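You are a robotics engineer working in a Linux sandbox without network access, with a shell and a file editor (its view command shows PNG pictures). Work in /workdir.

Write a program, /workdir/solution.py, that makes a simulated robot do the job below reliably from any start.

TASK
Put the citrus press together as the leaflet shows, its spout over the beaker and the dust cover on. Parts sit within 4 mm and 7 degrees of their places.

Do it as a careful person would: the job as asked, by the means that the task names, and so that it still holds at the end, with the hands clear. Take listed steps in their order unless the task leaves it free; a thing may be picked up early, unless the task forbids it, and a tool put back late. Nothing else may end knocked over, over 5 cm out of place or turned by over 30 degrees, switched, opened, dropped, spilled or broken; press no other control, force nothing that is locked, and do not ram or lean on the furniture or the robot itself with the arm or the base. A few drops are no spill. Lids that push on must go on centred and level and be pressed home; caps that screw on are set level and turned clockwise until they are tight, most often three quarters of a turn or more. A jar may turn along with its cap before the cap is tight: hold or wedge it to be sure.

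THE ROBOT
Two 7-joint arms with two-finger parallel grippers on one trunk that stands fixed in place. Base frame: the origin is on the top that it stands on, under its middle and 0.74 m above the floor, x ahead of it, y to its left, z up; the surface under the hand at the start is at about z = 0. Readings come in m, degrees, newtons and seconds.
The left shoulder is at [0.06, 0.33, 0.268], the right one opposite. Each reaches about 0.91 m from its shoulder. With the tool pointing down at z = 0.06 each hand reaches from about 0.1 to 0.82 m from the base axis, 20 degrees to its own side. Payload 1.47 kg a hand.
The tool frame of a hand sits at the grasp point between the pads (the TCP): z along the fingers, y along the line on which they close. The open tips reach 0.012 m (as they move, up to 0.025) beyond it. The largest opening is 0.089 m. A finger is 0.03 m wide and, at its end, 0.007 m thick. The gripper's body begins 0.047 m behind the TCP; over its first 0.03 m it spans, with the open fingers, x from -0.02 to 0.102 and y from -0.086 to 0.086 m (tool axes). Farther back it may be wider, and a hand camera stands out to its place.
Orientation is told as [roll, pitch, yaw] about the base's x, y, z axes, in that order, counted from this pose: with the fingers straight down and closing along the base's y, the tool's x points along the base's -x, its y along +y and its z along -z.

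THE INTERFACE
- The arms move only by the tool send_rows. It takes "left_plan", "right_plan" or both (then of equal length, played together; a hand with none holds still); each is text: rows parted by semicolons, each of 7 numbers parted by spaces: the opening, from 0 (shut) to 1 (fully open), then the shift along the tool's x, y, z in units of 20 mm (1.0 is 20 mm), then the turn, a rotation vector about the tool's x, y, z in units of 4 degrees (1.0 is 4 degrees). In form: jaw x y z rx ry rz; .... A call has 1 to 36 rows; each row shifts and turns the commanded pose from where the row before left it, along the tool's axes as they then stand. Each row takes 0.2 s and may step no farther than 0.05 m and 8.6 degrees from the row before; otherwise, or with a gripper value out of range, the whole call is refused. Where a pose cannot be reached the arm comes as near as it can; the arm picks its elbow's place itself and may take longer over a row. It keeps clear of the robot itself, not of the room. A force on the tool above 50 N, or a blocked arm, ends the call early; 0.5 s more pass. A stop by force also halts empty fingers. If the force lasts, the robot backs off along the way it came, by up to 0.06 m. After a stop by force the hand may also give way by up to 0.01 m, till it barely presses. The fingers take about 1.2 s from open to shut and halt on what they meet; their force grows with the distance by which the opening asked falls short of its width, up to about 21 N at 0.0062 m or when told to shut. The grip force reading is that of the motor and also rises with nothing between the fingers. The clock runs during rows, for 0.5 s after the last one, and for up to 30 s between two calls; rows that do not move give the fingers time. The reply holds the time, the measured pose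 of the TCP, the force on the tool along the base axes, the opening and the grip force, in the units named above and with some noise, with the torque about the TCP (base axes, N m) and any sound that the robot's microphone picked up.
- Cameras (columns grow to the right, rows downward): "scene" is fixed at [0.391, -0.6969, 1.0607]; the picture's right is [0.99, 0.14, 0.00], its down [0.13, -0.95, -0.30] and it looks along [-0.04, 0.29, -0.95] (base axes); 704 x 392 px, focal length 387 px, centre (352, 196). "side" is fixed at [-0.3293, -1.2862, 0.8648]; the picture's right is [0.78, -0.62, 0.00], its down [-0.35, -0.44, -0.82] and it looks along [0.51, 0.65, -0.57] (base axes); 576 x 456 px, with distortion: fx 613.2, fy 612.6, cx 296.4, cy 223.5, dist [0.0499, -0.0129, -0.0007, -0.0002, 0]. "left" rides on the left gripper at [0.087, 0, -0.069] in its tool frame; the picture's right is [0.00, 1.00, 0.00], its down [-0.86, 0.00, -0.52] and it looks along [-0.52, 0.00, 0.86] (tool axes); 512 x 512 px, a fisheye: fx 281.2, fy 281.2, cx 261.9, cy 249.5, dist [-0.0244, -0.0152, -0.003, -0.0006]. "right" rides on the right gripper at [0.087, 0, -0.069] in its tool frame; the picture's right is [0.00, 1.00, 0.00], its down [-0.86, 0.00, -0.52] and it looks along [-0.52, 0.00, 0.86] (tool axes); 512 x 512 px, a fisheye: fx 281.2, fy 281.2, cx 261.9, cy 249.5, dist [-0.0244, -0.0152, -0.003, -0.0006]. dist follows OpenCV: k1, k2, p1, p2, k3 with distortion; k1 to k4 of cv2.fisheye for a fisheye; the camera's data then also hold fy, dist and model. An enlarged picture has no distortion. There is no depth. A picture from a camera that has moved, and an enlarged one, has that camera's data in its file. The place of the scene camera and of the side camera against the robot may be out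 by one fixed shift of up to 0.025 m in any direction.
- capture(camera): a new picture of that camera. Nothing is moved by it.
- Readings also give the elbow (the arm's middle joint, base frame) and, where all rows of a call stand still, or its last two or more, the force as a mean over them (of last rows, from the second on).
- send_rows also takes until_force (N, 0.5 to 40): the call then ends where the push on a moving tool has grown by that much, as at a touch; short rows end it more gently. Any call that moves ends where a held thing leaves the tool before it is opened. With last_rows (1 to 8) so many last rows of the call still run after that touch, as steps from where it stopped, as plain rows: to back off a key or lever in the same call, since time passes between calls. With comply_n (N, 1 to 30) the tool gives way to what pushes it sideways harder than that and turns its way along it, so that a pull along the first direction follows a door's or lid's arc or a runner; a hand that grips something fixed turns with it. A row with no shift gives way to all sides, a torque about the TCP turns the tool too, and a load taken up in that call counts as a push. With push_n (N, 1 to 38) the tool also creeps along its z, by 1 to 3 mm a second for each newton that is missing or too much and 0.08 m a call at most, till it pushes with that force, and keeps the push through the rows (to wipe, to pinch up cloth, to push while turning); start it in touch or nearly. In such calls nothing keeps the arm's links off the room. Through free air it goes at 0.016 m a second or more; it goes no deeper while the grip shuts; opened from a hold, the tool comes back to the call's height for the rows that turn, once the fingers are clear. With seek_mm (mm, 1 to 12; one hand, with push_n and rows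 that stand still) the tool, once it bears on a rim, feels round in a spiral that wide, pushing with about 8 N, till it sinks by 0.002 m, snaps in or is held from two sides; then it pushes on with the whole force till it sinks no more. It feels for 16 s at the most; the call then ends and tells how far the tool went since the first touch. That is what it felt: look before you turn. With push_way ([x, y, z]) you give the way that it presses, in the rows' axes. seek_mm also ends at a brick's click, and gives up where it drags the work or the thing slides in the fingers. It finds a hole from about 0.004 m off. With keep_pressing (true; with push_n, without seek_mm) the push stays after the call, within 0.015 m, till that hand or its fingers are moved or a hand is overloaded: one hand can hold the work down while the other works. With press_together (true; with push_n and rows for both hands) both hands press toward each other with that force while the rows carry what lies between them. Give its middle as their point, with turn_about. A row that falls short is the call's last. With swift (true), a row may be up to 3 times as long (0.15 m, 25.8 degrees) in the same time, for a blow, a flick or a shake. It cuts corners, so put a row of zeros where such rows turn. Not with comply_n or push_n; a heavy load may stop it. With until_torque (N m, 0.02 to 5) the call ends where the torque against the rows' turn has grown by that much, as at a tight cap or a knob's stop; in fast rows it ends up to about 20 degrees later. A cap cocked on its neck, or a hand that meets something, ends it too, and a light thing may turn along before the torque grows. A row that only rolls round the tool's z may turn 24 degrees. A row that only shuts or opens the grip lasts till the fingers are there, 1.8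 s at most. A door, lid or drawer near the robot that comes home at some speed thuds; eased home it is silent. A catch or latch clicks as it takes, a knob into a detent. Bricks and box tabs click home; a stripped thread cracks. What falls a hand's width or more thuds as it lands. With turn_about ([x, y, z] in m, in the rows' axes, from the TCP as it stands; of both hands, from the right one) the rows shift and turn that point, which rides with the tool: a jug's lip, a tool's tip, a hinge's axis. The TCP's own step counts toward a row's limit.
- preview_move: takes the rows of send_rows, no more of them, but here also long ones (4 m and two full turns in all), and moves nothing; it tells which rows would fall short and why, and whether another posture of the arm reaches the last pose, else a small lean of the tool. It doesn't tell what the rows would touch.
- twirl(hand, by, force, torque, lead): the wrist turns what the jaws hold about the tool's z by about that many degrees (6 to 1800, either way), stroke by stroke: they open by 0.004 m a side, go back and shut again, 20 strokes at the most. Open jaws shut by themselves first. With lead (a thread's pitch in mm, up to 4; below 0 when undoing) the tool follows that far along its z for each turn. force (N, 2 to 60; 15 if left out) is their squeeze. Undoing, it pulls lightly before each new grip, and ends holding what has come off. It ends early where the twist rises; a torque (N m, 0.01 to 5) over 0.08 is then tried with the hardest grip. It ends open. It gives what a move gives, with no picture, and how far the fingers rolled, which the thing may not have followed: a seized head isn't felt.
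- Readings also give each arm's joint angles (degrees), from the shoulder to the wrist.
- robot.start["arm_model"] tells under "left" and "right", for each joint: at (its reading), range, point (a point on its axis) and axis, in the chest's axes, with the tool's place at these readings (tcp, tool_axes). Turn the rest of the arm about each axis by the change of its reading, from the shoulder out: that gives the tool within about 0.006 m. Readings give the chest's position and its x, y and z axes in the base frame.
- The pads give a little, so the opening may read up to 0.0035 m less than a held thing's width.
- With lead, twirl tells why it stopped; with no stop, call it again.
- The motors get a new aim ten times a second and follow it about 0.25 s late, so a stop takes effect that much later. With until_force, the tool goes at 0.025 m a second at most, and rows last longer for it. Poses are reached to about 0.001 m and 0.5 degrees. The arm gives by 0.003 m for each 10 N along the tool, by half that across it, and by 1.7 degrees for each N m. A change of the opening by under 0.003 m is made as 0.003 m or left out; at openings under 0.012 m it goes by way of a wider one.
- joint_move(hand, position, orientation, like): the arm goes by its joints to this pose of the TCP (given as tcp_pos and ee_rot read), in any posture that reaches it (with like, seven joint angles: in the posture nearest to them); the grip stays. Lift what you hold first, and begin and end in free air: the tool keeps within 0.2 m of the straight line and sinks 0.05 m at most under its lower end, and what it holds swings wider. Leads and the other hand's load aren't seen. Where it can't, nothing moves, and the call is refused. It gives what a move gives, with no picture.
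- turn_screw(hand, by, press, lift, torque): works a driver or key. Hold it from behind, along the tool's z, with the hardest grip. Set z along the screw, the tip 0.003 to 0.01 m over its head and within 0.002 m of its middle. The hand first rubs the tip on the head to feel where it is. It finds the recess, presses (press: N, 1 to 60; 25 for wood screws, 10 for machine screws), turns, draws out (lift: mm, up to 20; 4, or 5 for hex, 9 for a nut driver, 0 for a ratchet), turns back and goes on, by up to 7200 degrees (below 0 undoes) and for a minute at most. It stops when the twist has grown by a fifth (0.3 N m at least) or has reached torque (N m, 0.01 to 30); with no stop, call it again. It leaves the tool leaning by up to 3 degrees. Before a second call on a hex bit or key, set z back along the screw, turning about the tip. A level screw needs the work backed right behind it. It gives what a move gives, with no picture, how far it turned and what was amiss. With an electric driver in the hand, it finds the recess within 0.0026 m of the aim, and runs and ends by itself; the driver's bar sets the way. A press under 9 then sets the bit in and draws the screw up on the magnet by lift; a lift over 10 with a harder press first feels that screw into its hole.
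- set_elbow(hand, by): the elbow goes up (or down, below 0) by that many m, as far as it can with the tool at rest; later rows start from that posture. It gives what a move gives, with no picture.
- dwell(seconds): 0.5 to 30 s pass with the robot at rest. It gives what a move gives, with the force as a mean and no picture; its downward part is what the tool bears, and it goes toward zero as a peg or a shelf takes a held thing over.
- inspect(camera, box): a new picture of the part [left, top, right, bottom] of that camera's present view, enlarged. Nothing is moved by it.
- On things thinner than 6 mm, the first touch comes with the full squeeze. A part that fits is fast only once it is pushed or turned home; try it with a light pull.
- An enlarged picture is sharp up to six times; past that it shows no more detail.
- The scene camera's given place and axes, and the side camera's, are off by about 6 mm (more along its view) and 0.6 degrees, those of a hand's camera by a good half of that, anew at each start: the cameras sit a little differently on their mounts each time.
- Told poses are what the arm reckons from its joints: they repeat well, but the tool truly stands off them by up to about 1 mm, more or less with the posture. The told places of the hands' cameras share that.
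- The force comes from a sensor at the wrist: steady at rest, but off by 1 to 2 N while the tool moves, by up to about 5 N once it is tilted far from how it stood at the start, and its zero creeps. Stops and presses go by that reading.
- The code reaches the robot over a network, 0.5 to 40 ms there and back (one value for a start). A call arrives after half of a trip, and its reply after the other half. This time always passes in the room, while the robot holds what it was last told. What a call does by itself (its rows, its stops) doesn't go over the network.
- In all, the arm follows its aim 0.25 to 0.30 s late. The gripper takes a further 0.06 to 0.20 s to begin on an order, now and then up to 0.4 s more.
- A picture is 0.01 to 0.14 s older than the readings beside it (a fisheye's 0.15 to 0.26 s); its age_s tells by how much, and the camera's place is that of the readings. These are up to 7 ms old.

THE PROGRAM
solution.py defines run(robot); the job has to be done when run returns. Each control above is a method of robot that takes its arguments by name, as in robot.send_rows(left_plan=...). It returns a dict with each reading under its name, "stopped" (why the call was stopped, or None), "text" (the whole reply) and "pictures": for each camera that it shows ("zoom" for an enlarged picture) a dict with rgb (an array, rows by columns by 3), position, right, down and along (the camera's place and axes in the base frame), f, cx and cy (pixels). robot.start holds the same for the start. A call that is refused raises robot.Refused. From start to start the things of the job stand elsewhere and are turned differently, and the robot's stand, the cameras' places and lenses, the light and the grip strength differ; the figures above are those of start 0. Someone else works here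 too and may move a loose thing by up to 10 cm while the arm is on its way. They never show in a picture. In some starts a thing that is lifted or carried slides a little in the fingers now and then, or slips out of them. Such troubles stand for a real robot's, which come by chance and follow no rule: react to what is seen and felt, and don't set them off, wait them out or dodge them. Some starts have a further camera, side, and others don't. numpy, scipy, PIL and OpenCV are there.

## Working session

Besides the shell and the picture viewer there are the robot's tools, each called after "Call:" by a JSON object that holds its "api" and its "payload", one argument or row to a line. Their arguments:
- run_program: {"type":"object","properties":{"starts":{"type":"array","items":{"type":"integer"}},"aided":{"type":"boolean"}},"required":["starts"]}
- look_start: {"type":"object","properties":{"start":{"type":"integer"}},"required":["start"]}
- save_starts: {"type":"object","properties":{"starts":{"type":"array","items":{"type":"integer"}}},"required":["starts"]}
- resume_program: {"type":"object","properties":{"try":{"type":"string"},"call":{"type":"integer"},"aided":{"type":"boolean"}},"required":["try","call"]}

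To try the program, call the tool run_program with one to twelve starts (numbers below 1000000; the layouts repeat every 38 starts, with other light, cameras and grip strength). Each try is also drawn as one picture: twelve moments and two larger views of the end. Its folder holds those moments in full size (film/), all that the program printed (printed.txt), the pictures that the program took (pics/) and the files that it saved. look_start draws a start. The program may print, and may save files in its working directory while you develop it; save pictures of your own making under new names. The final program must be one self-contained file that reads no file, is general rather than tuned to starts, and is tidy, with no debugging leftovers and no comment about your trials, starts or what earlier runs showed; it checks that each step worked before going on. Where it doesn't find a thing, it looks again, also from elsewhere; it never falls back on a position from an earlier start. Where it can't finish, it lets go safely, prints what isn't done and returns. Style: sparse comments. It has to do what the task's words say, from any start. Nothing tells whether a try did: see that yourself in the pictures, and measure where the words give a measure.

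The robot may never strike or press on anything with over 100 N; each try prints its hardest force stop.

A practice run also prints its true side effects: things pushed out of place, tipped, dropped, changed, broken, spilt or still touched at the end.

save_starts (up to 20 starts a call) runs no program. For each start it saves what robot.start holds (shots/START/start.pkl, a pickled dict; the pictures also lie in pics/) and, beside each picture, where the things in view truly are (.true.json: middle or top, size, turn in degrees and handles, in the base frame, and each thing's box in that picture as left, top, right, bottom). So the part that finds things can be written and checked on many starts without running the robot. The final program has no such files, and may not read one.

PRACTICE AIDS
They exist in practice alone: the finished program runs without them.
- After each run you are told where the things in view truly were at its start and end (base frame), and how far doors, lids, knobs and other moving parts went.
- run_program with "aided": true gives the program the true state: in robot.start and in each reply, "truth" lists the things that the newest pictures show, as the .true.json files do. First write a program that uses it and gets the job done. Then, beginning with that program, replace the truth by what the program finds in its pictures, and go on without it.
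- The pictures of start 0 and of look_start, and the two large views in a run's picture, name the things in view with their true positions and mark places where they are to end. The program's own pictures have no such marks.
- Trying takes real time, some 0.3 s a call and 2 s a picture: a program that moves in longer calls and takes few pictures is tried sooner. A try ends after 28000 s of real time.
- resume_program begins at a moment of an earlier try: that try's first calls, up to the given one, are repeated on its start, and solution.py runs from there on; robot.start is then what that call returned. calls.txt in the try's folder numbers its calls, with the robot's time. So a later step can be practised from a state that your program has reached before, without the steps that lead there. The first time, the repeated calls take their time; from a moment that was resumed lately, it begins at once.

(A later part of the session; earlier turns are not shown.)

```bash
cd /workdir; cat src/50_job*
```

```text
# ---------------------------------------------------------------- the job

HIGH = 0.33
TRIES = 8
# where the hands look over the table from: distance and direction from the shoulder, and lean
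STATIONS = [[(0.29, azimuth, 20) for azimuth in (-55, 0, 55)], [(0.46, azimuth, 0) for azimuth in (-45, 0, 45)]]
# the turns at which to try a part that does not go on, and the further turn to the middle of its play
KEY_TURNS = {'small cone': (np.arange(6.5, 100, 6.5), 3), 'bowl': ((2, -2, 4, -4, 0), 0)}


class Mishap(Exception):
    """A step did not work; a fresh look may mend it."""


class Blocked(Mishap):
    """The arm cannot go that way."""


class Load:
    """A part in the fingers: its pose in the tool's frame, and how a picture shows that."""

    def __init__(self, arm, name, grip, origin, view):
        self.arm, self.name, self.grip, self.origin, self.width = arm, name, grip, origin, arm.width
        self.hold = inv(arm.pose) @ origin
        T, self.support = fit_held(view, name, arm.pose, self.hold, 0)
        self.bias = inv(origin) @ T

    @property
    def pose(self):
        return self.arm.pose @ self.hold

    def tool_for(self, place, above=0.0):
        return lifted(place @ inv(self.hold), above)

    def lost(self):
        return self.arm.width < 0.65 * self.width

    def look(self):
        """Follow a slide in the fingers; tells whether the part was made out."""
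        hand = self.arm.pose
        tag('load ' + self.name)
        view = self.arm.close_up(apply(self.pose, SHAPES[self.name].points), 0.016)
        T, support = fit_held(view, self.name, hand, self.hold @ self.bias, self.support)
        hold = inv(hand) @ T @ inv(self.bias)
        note('load', self.name, '%.2f/%.2f' % (support, self.support), 'width %.1f' % (self.arm.width / MM), show(inv(self.hold) @ hold), err(self.name, hand @ hold))
        if support <= 0.55 * self.support:
            return False
        shift, angle = gap(hold, self.hold)
        if shift > MM or angle > 2:
            self.hold = hold
        return True


class Job:
    def __init__(self, robot):
        self.arms = {side: Arm(robot, side) for side in SIDES}
        self.room = Room()
        self.load = None
        self.whereabouts = {}
        self.tries = collections.Counter()

    # ------------------------------------------------------------ getting about

    def check_load(self):
        if self.load and self.load.lost():
            raise Mishap('the %s slipped out of the fingers' % self.load.name)

    def move(self, arm, poses, **speed):
        stopped = arm.move(poses, **speed)
        self.check_load()
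        if stopped:
            raise Mishap('the %s hand was stopped on its way' % arm.side)

    def go(self, arm, T, then=()):
        """Take the hand over everything to T, if it can also go on from there."""
        balls = gripper_balls(arm.width)
        if self.load:
            balls = np.vstack([balls, load_balls(self.load.name, self.load.hold)])
        poses = self.room.route(arm.side, arm.pose, T, balls)
        if not poses or not arm.can_follow([*poses, *then]):
            note('NOTE blocked', bool(poses), show(arm.pose), show(T))
            self.room.refused.append((arm.side, T))
            raise Blocked('the %s arm has no way there' % arm.side)
        self.move(arm, poses)

    def rise(self, arm):
        if arm.pose[2, 3] < HIGH - 0.01:
            T = drawn_in(arm.side, arm.pose)
            try:
                self.go(arm, tool(*T[:2, 3], HIGH, heading(T)))
            except Blocked:
                self.move(arm, [lifted(arm.pose, 0.08), lifted(T, HIGH - T[2, 3])], step=0.015)

    def use(self, side):
        """The arm on that side, once the other one is out of its way."""
        other = self.arms[OTHER[side]]
        if not other.parked:
            self.rise(other)
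            other.swing(around(other.side, 0.56, OUTWARD[other.side] * PARKING, 0.35, 180))
            other.parked = True
        return self.arms[side]

    def approach(self, arm, T, then=()):
        """Bring the empty hand to T, in the plain posture."""
        self.rise(arm)
        r, azimuth, wrist = bearing(arm.side, drawn_in(arm.side, T))
        arm.swing(around(arm.side, np.clip(r, 0.3, 0.48), azimuth, HIGH, wrist))
        self.go(arm, T, then)

    def vantages(self, arm, point, stands):
        """Pause at each (wrist's turn, height, step back, lean) over the point that the hand can get to."""
        azimuth, posts, travel = bearing(arm.side, frame(*point))[1], self.room.posts(), self.approach
        for wrist, height, back, lean in stands:
            T = drawn_in(arm.side, tool(*point[:2], point[2] + height, azimuth + wrist, lean) @ frame(-back))
            poses = [lifted(T, dz) for dz in np.arange(0, 0.2, 0.03)]
            cost = self.room.costs(arm.side, poses, arm.opening, 0, posts) + 0.4 * np.arange(len(poses))
            try:
                if np.isfinite(cost).any():
                    travel(arm, poses[np.argmin(cost)])
                    travel = self.go
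                    yield
            except Blocked:
                continue

    # ------------------------------------------------------------ looking

    def pictures(self, stations):
        views = []
        for side in sorted(SIDES, key=lambda s: self.arms[s].parked):
            arm = self.use(side)
            self.rise(arm)
            arm.opening = FULL_OPENING
            for r, azimuth, lean in stations:
                arm.swing(around(side, r, azimuth * OUTWARD[side], 0.36, 180, lean))
                tag('survey')
                views.append(arm.picture())
            arm.glare = views[-1].glare(grid((150, 80), (350, 280), 10)[..., :2]).mean()
        return views

    def match_cameras(self, views, groups):
        """Set the cameras' mounts roughly, so that their pictures of the same parts agree."""
        sure = {name: g[0] for name, g in groups.items() if g and len(g[0]) > 1}
        if sure:
            calibrate([(v, name, fit_in_depth(v, SHAPES[name], T)[0]) for name, g in sure.items() for _, T, v in g],
                      {name: (SHAPES[name], g[0][1]) for name, g in sure.items()}, views)
        for view in views:
            self.arms[view.side].mount = view.mount

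    def track_press(self, views):
        press, B = self.room.assembly(), self.room.loose['base']
        views = showing(views, B[:3, 3] + (0, 0, 0.05), ())
        moved = search(views, press, B, 0.12, 5 * MM, range(-40, 41, 8))[0][1]
        (_, old), (U, new) = (fit(views, press, T, reach=6 * MM) for T in (B, moved))
        note('track', old.round(2), new.round(2), show(inv(B) @ U), err('base', U))
        if new.sum() > 1.3 * old.sum() or new.sum() > 0.9 * old.sum() and gap(B, U)[0] > 8 * MM > gap(_, U)[0]:
            self.room.loose['base'] = U

    def survey(self, thorough=False):
        """Find the press and the parts that stand on the table; gives the pictures."""
        room, views, found = self.room, [], collections.defaultdict(list)
        tracked = any(arm.calibrated for arm in self.arms.values())
        names = [n for n in PARTS if n not in room.fitted and n not in self.whereabouts and not (n == 'base' and tracked)]
        for stations in STATIONS:
            fresh = self.pictures(stations)
            views += fresh
            if tracked:
                self.track_press(views)
            hiding = room.bodies(room.loose.keys() - {'base'}) if tracked else []
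            for name in names:
                found[name] += [f for view in fresh for f in detect(view, name, hiding)]
            groups = {name: clusters(name, found[name]) for name in names}
            if not room.loose:
                self.match_cameras(views, groups)
            best = {name: best_first(judge(views, name, g[0][1], 10 * MM, hiding) for g in groups[name][:4]) for name in names}
            room.loose.update({name: f[0][1] for name, f in best.items() if f and f[0][0] > 0.1})
            [note('found', n, [(round(float(q), 2), *T[:2, 3].round(2).tolist()) for q, T in f[:2]], bool(f) and err(n, f[0][1])) for n, f in best.items()]
            if not thorough and all(f and f[0][0] > 0.2 for f in best.values()):
                break
        if 'base' not in room.loose:
            raise Mishap('the base of the press was not found')
        bodies = room.bodies()
        if not room.easels:
            room.easels = find_easels(views, bodies)
            across = [T[1, 3] for T in room.loose.values()]
            room.span = min(across), max(across)
        room.clutter = find_clutter(views, bodies + [(LEAFLET, T @ turn('x', -30)) for T in room.easels])
        return views

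    def calibrate(self, arm):
        """Learn how the camera sits on the hand by looking at the press from several sides."""
        press, B, sightings = self.room.assembly(), self.room.loose['base'], []
        stands = (90, 0.18, 0, 10), (90, 0.08, 0.03, 0), (180, 0.09, 0, 0), (270, 0.08, 0.03, 0), (270, 0.18, 0, 10)
        for _ in self.vantages(arm, apply(B, press.middle), stands):
            tag('calib')
            view = arm.close_up(apply(B, press.points))
            U, support = fit_in_depth(view, press, search([view], press, B, 14 * MM, 2 * MM, (-3, 0, 3))[0][1])
            note('calib view', support.round(2), show(inv(B) @ U))
            if support[0] > FAIR:
                sightings.append((view, 'base', U))
        if len(sightings) < 2:
            raise Mishap('the %s hand does not see the press' % arm.side)
        B = spun(B, np.median([yaw_of(inv(B) @ U) for _, _, U in sightings]))
        poses, support = calibrate(sightings, {'base': (press, B)}, [v for v, _, _ in sightings])
        note('calibrated', arm.side, support.round(2), show(sightings[0][0].mount), err('base', poses['base']))
        if np.median(support) < FAIR:
            raise Mishap('the press moved while it was looked at')
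        arm.mount, arm.calibrated, self.room.loose['base'] = sightings[0][0].mount, True, poses['base']

    def look_round(self, point):
        """Pictures of the place from three sides, by the hand that is best for it."""
        T = frame(*point)
        arm = self.use(min(SIDES, key=lambda s: self.arms[s].handicap + 5 * gap(T, drawn_in(s, T))[0]))
        if not arm.calibrated:
            self.calibrate(arm)
        arm.opening = FULL_OPENING
        tag('round')
        return [arm.picture() for _ in self.vantages(arm, point, [(wrist, 0.14, 0, 0) for wrist in (70, 180, 290)])]

    def locate(self, name, point):
        """Look closely for the part, lying anyhow near the point; gives the best match's quality and pose."""
        views, hiding = self.look_round(point), self.room.bodies([name])
        spots = colour_spots(views, name, point - 0.1, point + 0.1, self.room.poses([name]))
        found = [(0.0, None)]
        for p in [p for _, p in spots[:3]] + [point]:
            seeing = showing(views, p, ())
            if len(seeing) > 1 and found[0][0] < 0.45:
                found = best_first([*found, find_fallen(seeing, name, p, hiding)])
                note('  fallen', name, p.round(3), '%.2f' % found[0][0], found[0][1] is not None and pose_note(name, found[0][1]))
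        q, T = found[0]
        if q and tilt_of(T) < 4 and abs(T[2, 3]) < 3 * MM:
            T = fit(views, SHAPES[name], upright(T), hiding)[0]
        return q, T

    def find_again(self, name, views):
        """Look for a part that has gone astray, first where its colour shows near its last place."""
        room, last = self.room, self.whereabouts[name]
        spots = colour_spots(views, name, *TABLE, room.poses([name]))
        spots = best_first((value / (1 + (norm(p[:2] - last[:2]) / 0.2) ** 2), p) for value, p in spots)
        note('spots', name, [(round(float(v), 2), *p.round(2).tolist()) for v, p in spots[:4]], last.round(2))
        points, visited, found = [p for _, p in spots[:4]], [], [(0.0, None)]
        for point in points[:1] + [last] + points[1:]:
            if found[0][0] < 0.35 and all(norm(point[:2] - p[:2]) > 0.06 for p in visited):
                visited.append(point)
                found = best_first([*found, self.locate(name, point)])
        q, T = found[0]
        if q < 0.2:
            raise Mishap('the %s was not found' % name)
        note('LOCATED', name, '%.2f' % q, pose_note(name, T))
        room.loose[name] = T
        room.clutter = room.clutter[norm(room.clutter - apply(T, SHAPES[name].middle)[:2]) > SHAPES[name].radius + 0.03]
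        del self.whereabouts[name]
        if all(n in room.fitted for n in itertools.takewhile(name.__ne__, SEATS)):
            self.accept(name, room.seat(name))

    def look_at(self, arm, name, radius, swing):
        T, shape, hiding = self.room.loose[name], SHAPES[name], self.room.bodies([name])
        tag('look ' + name)
        view = arm.close_up(apply(T, shape.points), radius + 0.006)
        yaws = range(-swing, swing + 1, 3) if len(PARTS[name].yaws) > 1 or tilt_of(T) > 30 else (0,)
        U, support = refind(view, shape, T, hiding, radius, yaws)
        U, key = fit_turn(view, name, U, hiding) if stands(T) else (U, 1)
        note('look', name, '%.2f/%.2f' % (support, key), show(inv(T) @ U), err(name, U))
        if min(support, key) < FAIR:
            raise Mishap('the %s is not where it was' % name)
        self.room.loose[name] = U
        return U

    def find_seat(self, name):
        """The seat's pose, as what lies around it shows it to the hand that holds the load."""
        room, arm, anchor = self.room, self.load.arm, SEATS[name].anchor
        B, press = room.loose['base'], room.assembly()
        shape, offset = (FEATURES[anchor], np.eye(4)) if anchor in FEATURES else (SHAPES[anchor], room.fitted[anchor])
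        hiding = [*room.bodies(room.press()), (SHAPES[name], self.load.pose)]
        tag('seat ' + name)
        view = arm.close_up(apply(B @ offset, shape.points), 0.06)
        U, support = refind(view, press, B, hiding, 6 * MM, sigma=STEADY)
        turned, more = refind(view, press, U, hiding, 10 * MM, range(-8, 9, 2))
        note('press', '%.2f/%.2f' % (support, more), show(inv(B) @ U), err('base', U))
        if more > support + 0.07:
            U, support = turned, more
            note('NOTE turned', err('base', U))
        if support < FAIR:
            raise Mishap('the press is not where it was')
        room.loose['base'] = U
        T, support = fit([view], shape, U @ offset, hiding + room.bodies([anchor]), STEADY, 2 * MM)
        note('  anchor', anchor, support.round(2), show(inv(U @ offset) @ T), err(anchor if anchor in SHAPES else 'base', T))
        seat = U @ seat_of(name)
        if support[0] > FAIR:
            seat[:2, 3] = (T @ seat_of(name) if anchor in FEATURES else T)[:2, 3]
        return seat

    def accept(self, name, seat):
        """Count the part as fitted if it is on the seat."""
        room, period = self.room, SEATS[name].period
        D = inv(seat) @ room.loose[name]
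        askew = abs(wrap(yaw_of(D), period)) if period > 15 else 0
        leeway = min(2.4 + 0.3 * self.tries[name], 3.6) * MM
        if norm(D[:2, 3]) < leeway and abs(D[2, 3]) < 1.8 * MM and tilt_of(D) < 1.8 and askew < 4.5:
            room.fitted[name] = inv(room.loose['base']) @ upright(room.loose.pop(name), seat[2, 3])
            room.refused.clear()
        else:
            note('NOT SEATED', name, show(D), rel(name))

    def check_seated(self, arm, name, seat):
        """Look whether the part that was let go sits on its seat."""
        room, shape, T = self.room, SHAPES[name], self.room.loose[name]
        hiding = room.bodies([name])
        tag('seated ' + name)
        view = arm.close_up(apply(T, shape.points))
        U, support = refind(view, shape, upright(T, seat[2, 3]), hiding, 4 * MM)
        U, key = fit_turn(view, name, U, hiding)
        free, more = fit([view], shape, U, hiding, FREE, 4 * MM)
        note('SEATED', name, '%.2f/%.2f/%.2f' % (support, key, more[0]), show(inv(seat) @ U), show(inv(U) @ free), err(name, U), rel(name))
        if min(support, key) < FAIR or more[0] > support + 0.06 and (tilt_of(free) > 1.8 or free[2, 3] > U[2, 3] + 2 * MM):
            raise Mishap('the %s does not sit on its seat' % name)
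        room.loose[name] = U
        self.accept(name, seat)

    def review(self):
        """Look round the press; fitted parts that do not show where they belong are to be sought anew."""
        room = self.room
        views = self.look_round(apply(room.loose['base'], (0, -0.07, 0.09)))
        for name in list(room.fitted):
            shape, T, hiding = SHAPES[name], room.pose(name), room.bodies([name])
            clear = [v for v in views if len(v.visible_edges(shape, T, hiding)[0]) > 0.7 * len(v.visible_edges(shape, T)[0]) > 30]
            if clear:
                U, support = fit(clear, shape, T, hiding)
                note('review', name, support.round(2), show(inv(T) @ U), rel(name))
                if support.max() < FAIR or gap(T, U)[0] > 2.5 * MM:
                    self.mislay(name)

    # ------------------------------------------------------------ handling

    def take(self, arm, name, grip, exactly):
        room, shape = self.room, SHAPES[name]
        arm.opening = grip.opening
        goal = room.loose[name] @ grip.tool
        self.approach(arm, backed(goal, CRUISE), [goal])
        room.refused.append((arm.side, goal))
        T = self.look_at(arm, name, 12 * MM, 30)
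        clear = apply(T, shape.points)[:, 2].max() + 0.012 - lowest([T @ grip.tool], gripper_balls(grip.width)[FINGERS])[0]
        self.move(arm, [backed(T @ grip.tool, clear)], step=0.02)
        T = self.look_at(arm, name, 4 * MM, 3)
        self.move(arm, [backed(T @ grip.tool, clear - 0.005)])
        if arm.feel(T @ grip.tool, 5, 0.003):
            raise Mishap('the fingers met something beside the %s' % name)
        arm.set_opening(0)
        note('closed on', name, 'width %.1f' % (arm.width / MM), 'off', show(inv(T @ grip.tool) @ arm.pose), arm.read('ft_force'))
        tag('ref ' + name)
        view, hiding, askew = arm.close_up(apply(T, shape.points), 0.016), room.bodies([name]), tilt_of(T) > 4
        if name == 'spindle' and grip.width < 0.012 and not askew:
            U, support = refind(view, shape, spun(T, wrap(heading(arm.pose) - heading(T @ grip.tool))), hiding, 2 * MM, sigma=STEADY)
        else:
            U, support = refind(view, shape, T, hiding, 4 * MM, sigma=FREE if askew else FLAT)
        if not -4.5 * MM < arm.width - grip.width < 3 * MM or support < FAIR and exactly:
            raise Mishap('the fingers missed the %s' % name)
        self.load = Load(arm, name, grip, U if support > FAIR else T, view)
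        note('ref', '%.2f' % support, show(inv(grip.tool), self.load.hold), 'bias', show(self.load.bias))
        del room.loose[name]
        self.move(arm, [lifted(arm.pose, 0.03)], step=0.012)
        self.move(arm, [backed(arm.pose, CRUISE - 0.03)])

    def release(self, place, rise):
        load, self.load = self.load, None
        self.room.loose[load.name] = place
        load.arm.set_opening(load.width + 0.011)
        self.move(load.arm, [backed(load.arm.pose, rise)], step=0.012)

    def carry(self, places, costs, above):
        """Carry the load to above(tool pose) for the easiest of the places; gives that place."""
        for _ in range(8):
            tools = [self.load.tool_for(T) for T in places]
            cost = costs(tools)
            best = int(np.argmin(cost))
            if not np.isfinite(cost[best]):
                break
            try:
                self.go(self.load.arm, above(tools[best]), [tools[best]])
                return places[best]
            except Blocked:
                pass
        raise Blocked('the %s cannot be brought there as it is held' % self.load.name)

    def set_down(self, spots):
        """Stand the load on one of the spots, or lay it there if that is how they are given."""
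        load, arm, posts = self.load, self.load.arm, self.room.posts()
        standing = all(stands(T) for T in spots)
        place = self.carry([T @ frame(yaw=yaw) @ tipped(load.name, load.grip) for T in spots for yaw in ANY_WAY] if standing else spots,
                           lambda tools: self.room.costs(arm.side, tools, load.width + 0.012, CRUISE, posts),
                           lambda T: lifted(T, 0.04))
        self.move(arm, [load.tool_for(place, 0.02 if load.look() else 0.04)])
        arm.feel(load.tool_for(place, -0.015), 3, 0.0015)
        self.check_load()
        self.release(upright(place) if standing else place, 0.06)

    def lower(self, place):
        """Lower the load to the place till it touches; gives how far short of it that is."""
        load, arm = self.load, self.load.arm
        touched = arm.feel(load.tool_for(place, -0.004), 4, 0.0015)
        self.check_load()
        note('touch', load.name, bool(touched), 'short %.1f' % ((load.pose[2, 3] - place[2, 3]) / MM), arm.read('ft_force'), err(load.name, load.pose))
        return load.pose[2, 3] - place[2, 3]

    def press_home(self, place, **options):
        load, arm = self.load, self.load.arm
        arm.send([STILL] * 4, push_n=8, push_way=[float(v) for v in -arm.pose[2, :3]], **options)
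        short = load.pose[2, 3] - place[2, 3]
        note('pushed', load.name, options, 'short %.1f' % (short / MM), arm.read('ft_force'), err(load.name, load.pose), "")
        self.move(arm, [lifted(arm.pose, MM)])
        return short

    def insert(self, place):
        """Lower the load on to its seat, feeling for the way in; tells whether it went home."""
        short, home = self.lower(place), SEATS[self.load.name].home * MM
        if self.load.name in KEY_TURNS and short > 3 * MM:
            place, short = self.feel_for_key(place, short)
        for options in ({}, {'seek_mm': 3}):
            if short > home:
                short = self.press_home(place, **options)
        return short < home

    def feel_for_key(self, place, rest):
        """Try the load at several turns till it sinks; gives the place so turned and how far short of it that is."""
        load, arm = self.load, self.load.arm
        angles, onward = KEY_TURNS[load.name]
        for angle in angles:
            turned = place @ frame(yaw=angle)
            self.move(arm, [lifted(arm.pose, 2.5 * MM), load.tool_for(turned, rest + 2.5 * MM)], spin=7)
            short = self.lower(turned)
            if short < min(rest - 2 * MM, 5 * MM):
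                turned = turned @ frame(yaw=onward)
                self.move(arm, [load.tool_for(turned, short + MM)], spin=1)
                break
        return turned, short

    def fit_on(self):
        room, load, arm = self.room, self.load, self.load.arm
        name, seat = load.name, SEATS[load.name]
        entry = (seat.entry - seat.z) * MM
        back = frame(-min(0.07, 1.3 * norm(SHAPES[name].points[:, :2]).max()) if not seat.y else 0)

        def stand_off(T):
            return lifted(T @ back, entry + 0.05)

        place = self.carry([room.seat(name) @ frame(yaw=yaw) for yaw in range(0, 360, seat.period)],
                           lambda tools: room.seat_costs(arm.side, name, tools, load.width), stand_off)
        way = inv(room.seat(name)) @ place
        for _ in range(3):
            place = self.find_seat(name) @ way
            self.move(arm, [load.tool_for(place, entry + h) for h in (0.045, 0.018)], step=0.02)
            if not load.look():
                raise Mishap('the %s has shifted in the fingers' % name)
            self.move(arm, [load.tool_for(place, entry + 0.005)], step=0.01)
            if self.insert(place):
                self.release(load.pose, 0.07)
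                return self.check_seated(arm, name, place)
            self.move(arm, [lifted(arm.pose, entry + 0.02), stand_off(load.tool_for(place))], step=0.012)
        raise Mishap('the %s does not go home' % name)

    def bring(self, name, aside=False):
        """Take the part to its seat, or to a spot from which that is easier, or just aside."""
        for _ in range(14):
            ways = self.room.ways(name, {side: arm.handicap for side, arm in self.arms.items()}, aside)
            if not ways:
                break
            cost, grip, spot = ways[0]
            note('WAY', name, round(cost, 1), grip.side, grip.lean, round(grip.width / MM), spot is not None and spot[:2, 3].round(2))
            arm = self.use(grip.side)
            if not arm.calibrated:
                self.calibrate(arm)
            try:
                self.take(arm, name, grip, spot is None)
            except Blocked:
                continue
            return self.fit_on() if spot is None else self.set_down([spot])
        raise Mishap('no hand can take the %s' % name)

    # ------------------------------------------------------------ setting things right

    def mislay(self, name):
        """Forget the part's pose, all but roughly where it was."""
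        room = self.room
        if name in room.poses():
            self.whereabouts[name] = apply(room.pose(name), PAINTED[name].middle)
            (room.fitted if name in room.fitted else room.loose).pop(name)
        self.whereabouts.setdefault(name, np.array([0.35, np.mean(room.span), 0.02]))

    def free_hands(self):
        """Put down what is held and draw the hands up."""
        load = self.load
        if load and not load.lost():
            try:
                self.move(load.arm, [lifted(load.arm.pose, 0.02)], step=0.01)
                self.set_down(self.room.free_spots(load.name, load.origin)[:4])
            except Mishap:
                if self.load and not load.lost():
                    load.arm.feel(lifted(load.arm.pose, -load.pose[2, 3] - 0.01), 3)
                    self.release(load.pose, 0.06)
        if self.load:
            self.room.loose[load.name], self.load = frame(*load.pose[:2, 3]), None
        for arm in self.arms.values():
            if not arm.parked and arm.pose[2, 3] < HIGH - 0.02:
                if arm.opening == 0:
                    arm.set_opening(arm.width + 0.011)
                arm.move([backed(arm.pose, 0.05)], step=0.012)
                self.rise(arm)

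    def recover(self, name):
        self.free_hands()
        if 'base' in self.room.loose:
            self.mislay(name)
        views = self.survey(thorough=self.tries[name] > 2)
        for lost in list(self.whereabouts):
            self.find_again(lost, views)

    def step(self, name):
        """Fit the next part; parts that should have come after it are taken off first."""
        room = self.room
        if name not in room.loose:
            raise Mishap('the %s was not found' % name)
        later = [n for n in SEATS if n in room.fitted][list(SEATS).index(name):]
        if later:
            room.loose[later[-1]] = room.loose['base'] @ room.fitted.pop(later[-1])
        self.bring(later[-1] if later else name, aside=bool(later))

    def missing(self):
        return [name for name in SEATS if name not in self.room.fitted]

    def work(self):
        for arm in self.arms.values():
            arm.move([lifted(arm.pose, 0.38 - arm.pose[2, 3])])
        self.survey()
        troubled = False
        while self.missing():
            name = self.missing()[0]
            try:
                if troubled or self.whereabouts:
                    self.recover(name)
                    note('   after', state(name))
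                if name not in self.room.fitted:
                    self.step(name)
                troubled = False
                if not self.missing():
                    self.review()
            except Mishap as mishap:
                note('MISHAP', mishap, state(name))
                troubled = True
                if self.tries[name] >= TRIES:
                    raise
            self.tries[name] += 1
            if self.tries[name] > 2 * TRIES:
                raise Mishap('the %s does not stay in its place' % name)


def run(robot):
    robot = spy(robot)
    job = Job(robot)
    watch(job)
    try:
        job.work()
        note('DONE', *[n + rel(n) for n in SEATS])
    except Mishap as mishap:
        note('FAILED', mishap)
        print('Stopped: %s. Not in place: %s.' % (mishap, ', '.join(job.missing())))
    try:
        job.free_hands()
    except Mishap as mishap:
        print('The hands could not be drawn clear: %s.' % mishap)
```

```bash
cd /workdir; cat src/10_geom.py src/20_parts.py
```

```text
import collections
import itertools
import math

import cv2
import numpy as np
from scipy.optimize import least_squares
from scipy.spatial.transform import Rotation

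MM = 0.001
SIDES = ('left', 'right')


# ---------------------------------------------------------------- poses

def frame(x=0.0, y=0.0, z=0.0, yaw=0.0):
    c, s = math.cos(math.radians(yaw)), math.sin(math.radians(yaw))
    return np.array([[c, -s, 0, x], [s, c, 0, y], [0, 0, 1, z], [0, 0, 0, 1.0]])


def twist(v):
    """Pose from a shift (m) and a rotation vector (rad)."""
    T = np.eye(4)
    T[:3, :3] = cv2.Rodrigues(np.array(v[3:], float))[0]
    T[:3, 3] = v[:3]
    return T


def turn(axis, degrees):
    return twist([0, 0, 0, *(np.radians(degrees) * np.eye(3)['xyz'.index(axis)])])


def lifted(T, dz):
    return frame(z=dz) @ T


def inv(T):
    U = np.eye(4)
    U[:3, :3] = T[:3, :3].T
    U[:3, 3] = -T[:3, :3].T @ T[:3, 3]
    return U


def apply(T, P):
    return np.asarray(P) @ T[:3, :3].T + T[:3, 3]


def norm(v):
    return np.linalg.norm(v, axis=-1)


def wrap(a, period=360.0):
    return (a + period / 2) % period - period / 2


def yaw_of(T):
    return math.degrees(math.atan2(T[1, 0] - T[0, 1], T[0, 0] + T[1, 1]))


def tilt_of(T):
    return math.degrees(math.acos(np.clip(T[2, 2], -1, 1)))


def stands(T):
    return abs(T[2, 3]) < MM and tilt_of(T) < 1


def upright(T, z=0.0):
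    return frame(*T[:2, 3], z, yaw_of(T))


def gap(A, B):
    """Distance (m) and angle (degrees) between two poses."""
    c = (np.trace(A[:3, :3].T @ B[:3, :3]) - 1) / 2
    return norm(A[:3, 3] - B[:3, 3]), math.degrees(math.acos(np.clip(c, -1, 1)))


# ---------------------------------------------------------------- shapes

class Shape:
    """Turned profiles (x, y, [(r, z), ...]) and tapered blocks (x, y, z0, z1, hx0, hy0, hx1, hy1), in mm.

    Blocks listed as marks are drawn but hide nothing."""

    def __init__(self, turned=(), blocks=(), marks=(), step=2.5):
        self.segments, self.planes, self.rings, lines = [], [], [], []
        for x, y, profile in turned:
            p = np.array(profile, float) * MM
            d = np.diff(p, axis=0)
            n = np.column_stack([d[:, 1], -d[:, 0]]) / norm(d)[:, None]
            closed = np.allclose(p[0], p[-1])
            for i in range(len(d)):
                self.segments.append([x * MM, y * MM, *p[i], *p[i + 1], *n[i]])
                if p[i, 0] > 0 and (i or closed):
                    self.rings.append([x * MM, y * MM, *p[i], *n[i - 1], *n[i]])
        for k, (x, y, z0, z1, *half) in enumerate([*blocks, *marks]):
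            half = (half * 2)[:4]
            signs = np.array([[1, 1], [-1, 1], [-1, -1], [1, -1]])
            lo = np.column_stack([signs * half[:2] + (x, y), [z0] * 4]) * MM
            hi = np.column_stack([signs * half[2:] + (x, y), [z1] * 4]) * MM
            lines += [(c[i - 1], c[i]) for c in (lo, hi) for i in range(4)] + list(zip(lo, hi))
            if k < len(blocks):
                n = np.cross(np.roll(lo, -1, 0) - lo, hi - lo)
                n = np.vstack([n / norm(n)[:, None], [0, 0, -1], [0, 0, 1]])
                self.planes.append(np.column_stack([n, (n * np.vstack([lo, lo[:1], hi[:1]])).sum(1)]))
        self.segments = np.array(self.segments).reshape(-1, 8)
        self.planes = np.array(self.planes).reshape(-1, 6, 4)
        self.step = step * MM
        P, D, outline = [np.zeros((0, 3))], [np.zeros((0, 3))], [np.zeros((0, 2, 3))]
        for a, b in lines:
            if norm(b - a) > 2.5 * MM:
                p, d = self.along(a, b)
                P, D, outline = P + [p], D + [d], outline + [np.zeros((len(p), 2, 3))]
        for x, y, r, z, *n in self.rings:
            a = np.linspace(0, 2 * np.pi, int(np.clip(2 * np.pi * r / self.step, 16, 96)), endpoint=False)
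            c, s, o = np.cos(a), np.sin(a), np.ones(len(a))
            P.append(np.column_stack([x + r * c, y + r * s, z * o]))
            D.append(np.column_stack([-s, c, 0 * o]))
            smooth = n[0] * n[2] + n[1] * n[3] > 0.85
            outline.append(smooth * np.stack([np.column_stack([u * c, u * s, v * o]) for u, v in (n[:2], n[2:])], 1))
        self.points, self.tangents, self.faces = np.vstack(P), np.vstack(D), np.vstack(outline)
        lo, hi = self.points.min(0), self.points.max(0)
        self.middle = (lo + hi) / 2
        self.radius = norm(self.points - self.middle).max()

    def along(self, a, b):
        n = int(np.clip(round(norm(b - a) / self.step), 2, 30))
        return a + np.outer((np.arange(n) + 0.5) / n, b - a), np.tile((b - a) / norm(b - a), (n, 1))

    def edges(self, eye):
        """Points and directions of the creases and of the outline as seen from eye."""
        facing = (self.faces * (eye - self.points)[:, None]).sum(2)
        keep = facing[:, 0] * facing[:, 1] <= 0
        P, D = [self.points[keep]], [self.tangents[keep]]
        for x, y, r0, z0, r1, z1, nr, nz in self.segments:
            if abs(nr) < 0.05 or nr < 0 or abs(z1 - z0) < 2.5 * MM:
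                continue
            c = (r0 - nz / nr * (eye[2] - z0)) / max(math.hypot(eye[0] - x, eye[1] - y), 1e-6)
            if abs(c) < 1:
                for side in (-1, 1):
                    a = math.atan2(eye[1] - y, eye[0] - x) + side * math.acos(c)
                    ends = [np.array([x + r * math.cos(a), y + r * math.sin(a), z]) for r, z in ((r0, z0), (r1, z1))]
                    p, d = self.along(*ends)
                    P, D = P + [p], D + [d]
        return np.vstack(P), np.vstack(D)

    def cast(self, eye, rays):
        """Distance from eye along each unit ray to the first surface."""
        best = np.full(len(rays), np.inf)
        to = self.middle - eye
        near = np.flatnonzero(to @ to - (rays @ to) ** 2 < self.radius ** 2)
        d = rays[near]
        dx, dy, dz = d.T[:, :, None]
        hits = [np.full((len(d), 1), np.inf)]
        with np.errstate(all='ignore'):
            if len(self.segments):
                x, y, r0, z0, r1, z1 = self.segments.T[:6]
                ox, oy, flat = eye[0] - x, eye[1] - y, z0 == z1
                t = (z0 - eye[2]) / dz
                r = np.hypot(ox + t * dx, oy + t * dy)
                hits.append(np.where(flat & ((r - r0) * (r - r1) <= 0), t, np.inf))
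                k = (r1 - r0) / (z1 - z0)
                e = r0 + k * (eye[2] - z0)
                a, b = dx * dx + dy * dy - (k * dz) ** 2, ox * dx + oy * dy - e * k * dz
                root = np.sqrt(b * b - a * (ox * ox + oy * oy - e * e))
                for t in ((-b - root) / a, (-b + root) / a):
                    z = eye[2] + t * dz
                    hits.append(np.where(~flat & ((z - z0) * (z - z1) <= 0), t, np.inf))
            if len(self.planes):
                slope = np.einsum('ni,bfi->nbf', d, self.planes[..., :3]) + 1e-12
                t = (self.planes[..., 3] - self.planes[..., :3] @ eye) / slope
                enter, leave = np.where(slope < 0, t, -np.inf).max(2), np.where(slope > 0, t, np.inf).min(2)
                hits.append(np.where(enter < leave, enter, np.inf))
        t = np.hstack(hits)
        best[near] = np.where(t > 0, t, np.inf).min(1)
        return best


def depth_to(bodies, eye, rays):
    """Distance along rays (base frame) to the nearest of the (shape, pose) bodies."""
    best = np.full(len(rays), np.inf)
    for shape, T in bodies:
        best = np.minimum(best, shape.cast(apply(inv(T), eye), rays @ T[:3, :3]))
    return best


class Group:
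    """Bodies that are treated as one shape."""

    def __init__(self, bodies):
        self.bodies = bodies
        self.points = np.vstack([apply(T, shape.points) for shape, T in bodies])
        self.middle, self.radius = np.array([0, 0, self.points[:, 2].max()]), bodies[0][0].radius

    def edges(self, eye):
        edges = [(*shape.edges(apply(inv(T), eye)), T) for shape, T in self.bodies]
        return np.vstack([apply(T, P) for P, _, T in edges]), np.vstack([D @ T[:3, :3].T for _, D, T in edges])

    def cast(self, eye, rays):
        return depth_to(self.bodies, eye, rays)


def covered(view, bodies):
    """A mask of the pixels that the bodies take up."""
    uv = np.mgrid[2:view.w:4, 2:view.h:4].T
    hit = np.isfinite(depth_to(bodies, view.eye, view.rays(uv.reshape(-1, 2)))).reshape(uv.shape[:2])
    return cv2.resize(hit.astype(np.uint8), (view.w, view.h))


# ---------------------------------------------------------------- pictures

class View:
    def __init__(self, picture, mount=np.eye(4), hand=(), side=None):
        self.hand, self.side = list(hand), side
        self.rgb = np.ascontiguousarray(picture['rgb'])
        self.h, self.w = self.rgb.shape[:2]
        self.told = np.eye(4)
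        self.told[:3] = np.column_stack([picture[k] for k in ('right', 'down', 'along', 'position')])
        u, _, vt = np.linalg.svd(self.told[:3, :3])
        self.told[:3, :3] = u @ vt
        self.f = np.array([picture['f'], picture.get('fy', picture['f'])])
        self.centre = np.array([picture['cx'], picture['cy']]) - 0.5
        self.fisheye = picture.get('model') == 'fisheye'
        self.k = list(picture['dist']) if picture.get('dist') is not None else [0.0] * 4
        self.fields = {}
        self.set_mount(mount)

    def set_mount(self, mount):
        self.mount, self.pose = mount, self.told @ mount
        self.eye = self.pose[:3, 3]

    def project(self, P):
        q = (np.asarray(P) - self.eye) @ self.pose[:3, :3]
        r = np.hypot(q[..., 0], q[..., 1]) + 1e-12
        if self.fisheye:
            a = np.minimum(np.arctan2(r, q[..., 2]), 1.45)
            s = a * (1 + sum(k * a ** (2 * i + 2) for i, k in enumerate(self.k)))
        else:
            a = np.minimum(r / np.maximum(q[..., 2], 1e-6), 1.5 if self.k[0] else 50)
            s = a * (1 + self.k[0] * a ** 2 + self.k[1] * a ** 4)
        return q[..., :2] * (s / r)[..., None] * self.f + self.centre

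    def rays(self, uv):
        q = (np.asarray(uv, float) - self.centre) / self.f
        s = norm(q) + 1e-12
        a = s.copy()
        for _ in range(8):
            a = s / np.maximum(1 + sum(k * a ** (2 * i + 2) for i, k in enumerate(self.k[:4 if self.fisheye else 2])), 0.7)
        a = a if self.fisheye else np.arctan(a)
        d = np.concatenate([q * (np.sin(a) / s)[..., None], np.cos(a)[..., None]], -1)
        return d @ self.pose[:3, :3].T

    def on_plane(self, uv, z):
        d = self.rays(uv)
        return self.eye + d * ((z - self.eye[2]) / np.minimum(d[..., 2], -0.02))[..., None]

    def inside(self, uv, margin=3):
        ok = (uv.min(-1) >= margin) & (uv[..., 0] < self.w - 1 - margin) & (uv[..., 1] < self.h - 1 - margin)
        return ok & (norm(uv - self.centre) < 0.54 * self.w - margin) if self.fisheye else ok

    def scale(self, P):
        """Pixels a metre at P."""
        return self.f[0] / norm(np.asarray(P) - self.eye)

    def unhidden(self):
        """A mask of the pixels that the gripper leaves free."""
        if 'free' not in self.fields:
            self.fields['free'] = 1 - cv2.dilate(covered(self, self.hand), np.ones((9, 9)))
        return self.fields['free']

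    def glare(self, uv):
        """Which of the points lie where the picture is burnt out."""
        if 'white' not in self.fields:
            self.fields['white'] = cv2.erode((self.rgb.min(2) > 243).astype(np.uint8), np.ones((3, 3)))
        return self.sample(self.fields['white'], uv) > 0

    def gradients(self):
        if 'g' not in self.fields:
            g = cv2.GaussianBlur(np.log(self.rgb.astype(np.float32) + 25), (0, 0), 0.9)
            gx, gy = (cv2.Sobel(g, cv2.CV_32F, *d, scale=0.125) for d in ((1, 0), (0, 1)))
            self.fields['g'] = gx, gy, float(np.median(np.sqrt((gx * gx + gy * gy).sum(2))[::3, ::3])) + 0.002
        return self.fields['g']

    def grain(self, blur):
        """Edge direction as a doubled angle, its length saturating with contrast."""
        key = round(2 * math.log2(max(blur, 0.7)))
        if key not in self.fields:
            gx, gy, noise = self.gradients()
            xx, yy, xy = (gx * gx).sum(2), (gy * gy).sum(2), (gx * gy).sum(2)
            field = np.dstack([xx - yy, 2 * xy]) / (xx + yy + (4 * noise) ** 2)[..., None]
            self.fields[key] = cv2.GaussianBlur(field, (0, 0), 2 ** (key / 2))
        return self.fields[key]

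    def sample(self, image, uv):
        flat = uv.reshape(-1, 2).astype(np.float32)
        n = len(flat)
        grid = np.resize(flat, (max(1, -(-n // 1024)), 1024, 2)) if n else np.zeros((1, 1, 2), np.float32)
        out = cv2.remap(image, grid, None, cv2.INTER_LINEAR)
        return out.reshape(-1, *image.shape[2:])[:n].reshape(*uv.shape[:-1], *image.shape[2:])

    def visible_edges(self, shape, T, hiding=()):
        """The shape's edge points and directions (own frame) that this view can see."""
        P, D = shape.edges(apply(inv(T), self.eye))
        W = apply(T, P)
        keep = self.inside(self.project(W)) & (W[:, 2] > -2 * MM)
        P, D, W = P[keep], D[keep], W[keep]
        dist = norm(W - self.eye)
        keep = depth_to([(shape, T), *self.hand, *hiding], self.eye, (W - self.eye) / dist[:, None]) > dist - 0.4 * MM
        return P[keep], D[keep]

    def normals(self, T, P, D):
        uv = self.project(apply(T, P))
        t = self.project(apply(T, P + 0.2 * MM * D)) - uv
        return uv, np.column_stack([-t[:, 1], t[:, 0]]) / (norm(t)[:, None] + 1e-9)

    def match(self, uv, n, reach):
        """For each point the likeliest edge along its normal: offset in pixels and weight."""
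        gx, gy, noise = self.gradients()
        s = np.arange(-math.ceil(reach) - 1, math.ceil(reach) + 2)
        at = uv[:, None] + s[None, :, None] * n[:, None]
        x, y, nx, ny = self.sample(gx, at), self.sample(gy, at), n[:, :1, None], n[:, 1:, None]
        e, cross = norm(x * nx + y * ny), norm(y * nx - x * ny)
        a, m, b = e[:, :-2], e[:, 1:-1], e[:, 2:]
        offset = s[1:-1] + np.clip(0.5 * (a - b) / np.minimum(a - 2 * m + b, -1e-9), -0.5, 0.5)
        good = (m >= a) & (m > b) & (m > 2 * noise) & (cross[:, 1:-1] < 0.5 * m) & (abs(offset) < reach)
        strength = good * m / (m + 6 * noise)
        pick = np.arange(len(uv)), (strength * np.exp(-2 * (offset / reach) ** 2)).argmax(1)
        return offset[pick], strength[pick]


# ---------------------------------------------------------------- the kit (mm)

def solid(*profile):
    return 0, 0, [(0, 0), *profile]


SPOUT = [(0, -80.5, 3, 6, 9.9, 19.5), (8.4, -80.5, 6, 16.5, 1.5, 19.5), (-8.4, -80.5, 6, 16.5, 1.5, 19.5)]
TRAY = 0, -102, [(0, 0), (40, 0), (40, 12), (37, 12), (35.8, 10), (35.8, 6), (0, 6)]
BOSS = [(30, 95), (30, 101), (28, 103), (0, 103)]
DRIVE = [(0, 0, 103, 111.5, 4, 4), (0, 0, 111.5, 113, 4, 4, 2.5, 2.5)]
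SHAPES = {
    'base': Shape([solid((62, 0), (62, 10), (61, 10), (61, 91), (61.1, 91), (61.1, 95), *BOSS), TRAY],
                  [*DRIVE, (14.1, -55.4, 95, 102, 3, 3), (-14.1, -55.4, 95, 102, 3, 3)]),
    'dish': Shape([solid((35, 0), (35, 19), (31, 19), (31, 4), (0, 4))]),
    'beaker': Shape([solid((28, 0), (28.6, 64.5), (27.1, 66), (25.4, 66), (25, 4), (0, 4))]),
    'spindle': Shape([solid((9, 0), (9, 30), (8, 31), (0, 31))],
                     [(0, 0, 31, 51.5, 5, 5), (0, 0, 51.5, 53, 5, 5, 3.5, 3.5)], step=1.5),
    'bowl': Shape([(0, 0, [(10, 9), (62, 9), (62, 45), (58, 45), (58, 13), (14.5, 13), (14.5, 31), (10, 31), (10, 9)])],
                  SPOUT),
    'strainer': Shape([(0, 0, [(10.3, 0), (56, 0), (56, 28.5), (54.7, 30), (52, 30), (52, 4), (10.3, 4), (10.3, 0)])]),
    'paddle': Shape([solid((13, 0), (13, 12), (0, 12))], [(0, 0, 0.5, 11.4, 46, 2)], [(0, 0, 12, 12, 5.4, 5.4)], 1.8),
    'small cone': Shape([solid((24, 0), (24, 3), (20, 3), (20, 13), (17.6, 20), (11.5, 30), (2, 38), (0, 38))]),
    'large cone': Shape([solid((28.5, 0), (28.5, 13), (24.4, 24), (16.5, 36), (1, 48), (0, 48))]),
    'cover': Shape([solid((61.5, 0), (61.5, 42), (43, 65), (11, 65), (11, 70), (12.8, 70), (12.8, 85), (11.8, 86),
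                          (0, 86))]),
}
PAINTED = {**SHAPES, 'cover': Shape([(0, 0, [(0, 70), (12.8, 70), (12.8, 86), (0, 86)])]),
           'base': Shape([solid((61, 0), (61, 95), (0, 95))])}
# what shows a part's turn, and the body that may hide it
KEYS = {'bowl': (Shape(blocks=SPOUT, step=1.5), Shape([solid((62, 0), (62, 45), (0, 45))])),
        'paddle': (Shape(blocks=[(0, 0, 0.5, 11.4, 46, 2)], step=1.5), Shape([solid((13, 0), (13, 12), (0, 12))]))}
FEATURES = {'tray': Shape([TRAY]), 'drive': Shape([(0, 0, BOSS)], DRIVE, step=1.2)}
LEAFLET = Shape(blocks=[(0, 0, 0, 297, 210, 1)], step=10)

# colour, the radius of its patch, how far the patch's middle may lie off, turns to try
Part = collections.namedtuple('Part', 'colour blob slack yaws')
PARTS = {
    'base': Part('dark', 60, 35, range(0, 360, 12)),
    'dish': Part('green', 35, 14, [0]),
    'beaker': Part('blue', 32, 14, [0]),
    'spindle': Part('dark', 10, 12, range(0, 90, 15)),
    'bowl': Part('cream', 60, 30, range(0, 360, 12)),
    'strainer': Part('metal', 50, 30, [0]),
    'paddle': Part('green', 14, 12, range(0, 180, 10)),
    'small cone': Part('yellow', 22, 10, [0]),
    'large cone': Part('orange', 28, 10, [0]),
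    'cover': Part('dark', 14, 10, [0]),
}

# In the leaflet's order: y and z of the seat on the base, the height where the part first meets it, how far short
# of it a touch still means that it is in, the part's symmetry, and what shows where the seat is.
Seat = collections.namedtuple('Seat', 'y z entry home period anchor')
SEATS = {
    'dish': Seat(-102, 6, 12, 2.8, 15, 'tray'),
    'beaker': Seat(-102, 10, 25, 8, 15, 'dish'),
    'spindle': Seat(0, 103, 113, 3.5, 90, 'drive'),
    'bowl': Seat(0, 95, 147, 1.8, 360, 'spindle'),
    'strainer': Seat(0, 126, 156, 3, 15, 'spindle'),
    'paddle': Seat(0, 134, 156, 4, 180, 'spindle'),
    'small cone': Seat(0, 146, 156, 3, 15, 'spindle'),
    'large cone': Seat(0, 149, 178, 3, 15, 'small cone'),
    'cover': Seat(0, 140, 160, 4, 15, 'bowl'),
}

# the pinch's distance from the axis, its width, the lowest place for the fingertips, the hand's turns, and how much
# wider the fingers come down
Pinch = collections.namedtuple('Pinch', 'y width floor yaws spread', defaults=[16])
ANY_WAY = range(0, 360, 15)
PINCHES = {
    'dish': [Pinch(31.1, 7.9, 8, ANY_WAY), Pinch(-31.1, 7.9, 8, ANY_WAY), Pinch(0, 70, 8, ANY_WAY)],
    'beaker': [Pinch(0, 57, 42, ANY_WAY)],
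    'spindle': [Pinch(0, 10, 33.5, range(0, 360, 90))],
    'bowl': [Pinch(0, 29, 16, range(30, 151, 15))],
    'strainer': [Pinch(52.9, 6.2, 16.5, ANY_WAY), Pinch(-52.9, 6.2, 16.5, ANY_WAY)],
    'paddle': [Pinch(0, 26, 2, (0, 15, 30, 150, 165, 180, 195, 210, 330, 345))],
    'small cone': [Pinch(0, 40, 4.5, ANY_WAY)],
    'large cone': [Pinch(0, 57, 2, ANY_WAY)],
    'cover': [Pinch(0, 25.6, 69, ANY_WAY)],
}
# good enough only for moving a part to another spot
SPARE_PINCHES = {
    'spindle': [Pinch(0, 18, 2, ANY_WAY)],
    'bowl': [Pinch(0, 29, 16, ANY_WAY)],
    'paddle': [Pinch(0, 26, 2, (45, 58, 122, 135, 225, 238, 302, 315), 62)],
}
# For a part that has fallen over: the height and width of its waist, and how far it may be tipped when it is let go.
Waist = collections.namedtuple('Waist', 'z width tip')
WAISTS = {
    'dish': Waist(8, 70, 45),
    'beaker': Waist(48, 57, 10),
    'spindle': Waist(20, 18, 5),
    'small cone': Waist(1.5, 48, 35),
    'large cone': Waist(7, 57, 35),
    'cover': Waist(78, 25.6, 15),
}

# upright posts (x, y, radius, top) that cover the parts that one post fits badly
POSTS = {
    'base': [(0, 0, 62, 103), (0, 0, 7, 113), (0, -102, 40, 12)],
    'bowl': [(0, 0, 62, 45), (0, -72, 12, 17), (0, -91, 13, 17)],
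    'paddle': [(0, 0, 13, 12)] + [(x, 0, 6, 12) for x in (-41, -30, -19, 19, 30, 41)],
    'cover': [(0, 0, 62, 52), (0, 0, 52, 65), (0, 0, 13, 86)],
}


def seat_of(name):
    return frame(0, SEATS[name].y * MM, SEATS[name].z * MM)


# ---------------------------------------------------------------- the gripper

def tip_reach(width):
    """How far the fingertips stand beyond the tool point."""
    return math.sqrt(0.055 ** 2 - (width / 2 - 0.0085) ** 2) - 0.03


def knuckle(width):
    return [np.interp(width, [0, 0.036, 0.062, 0.089], v) for v in ([49, 64, 73, 84], [-38, -45, -53, -63])]


def gripper_shape(width):
    h, tip, (ky, kz) = width / 2 / MM, tip_reach(width) / MM, knuckle(width)
    blocks = [(0, 0, -200, -47, 34, 50, 22, 50)]
    for s in (-1, 1):
        blocks += [(0, s * (h + 3.5), tip - 9, tip + 1, 16, 4.5), (0, s * (h + 6), tip - 40, tip - 9, 16, 7),
                   (0, s * (h + 7), -50, tip - 34, 20, 24, 19, 12), (0, s * (ky - 18), kz - 10, kz + 14, 16, 22)]
    return Shape(blocks=blocks, step=100)


FINGERS, LINKS, PALM = slice(0, 18), slice(18, None), slice(24, None)


def gripper_balls(width):
    """Spheres (x, y, z, radius) that cover the hand."""
    h, tip, (ky, kz) = width / 2 / MM, tip_reach(width) / MM, knuckle(width)
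    balls = [(x, s * (h + r), tip - z, r) for s in (-1, 1) for x in (-11, 0, 11) for r, z in ((4, 4), (6, 15), (7, 30))]
    balls += [(0, s * (h + 7 + f * (ky - h - 17)), tip - 40 + f * (kz - tip + 40), 17) for s in (-1, 1) for f in (0, 0.5, 1)]
    balls += [(0, y, z, r) for y in (-27, 0, 27) for z, r in ((-69, 26), (-95, 30), (-120, 33))]
    balls += [(0, 0, z, 50) for z in (-160, -200, -240, -280)]
    balls += [(87, 0, -75, 21), (60, 0, -97, 13), (-45, 0, -88, 22), (-45, 0, -108, 22)]
    return np.array(balls) * MM
```

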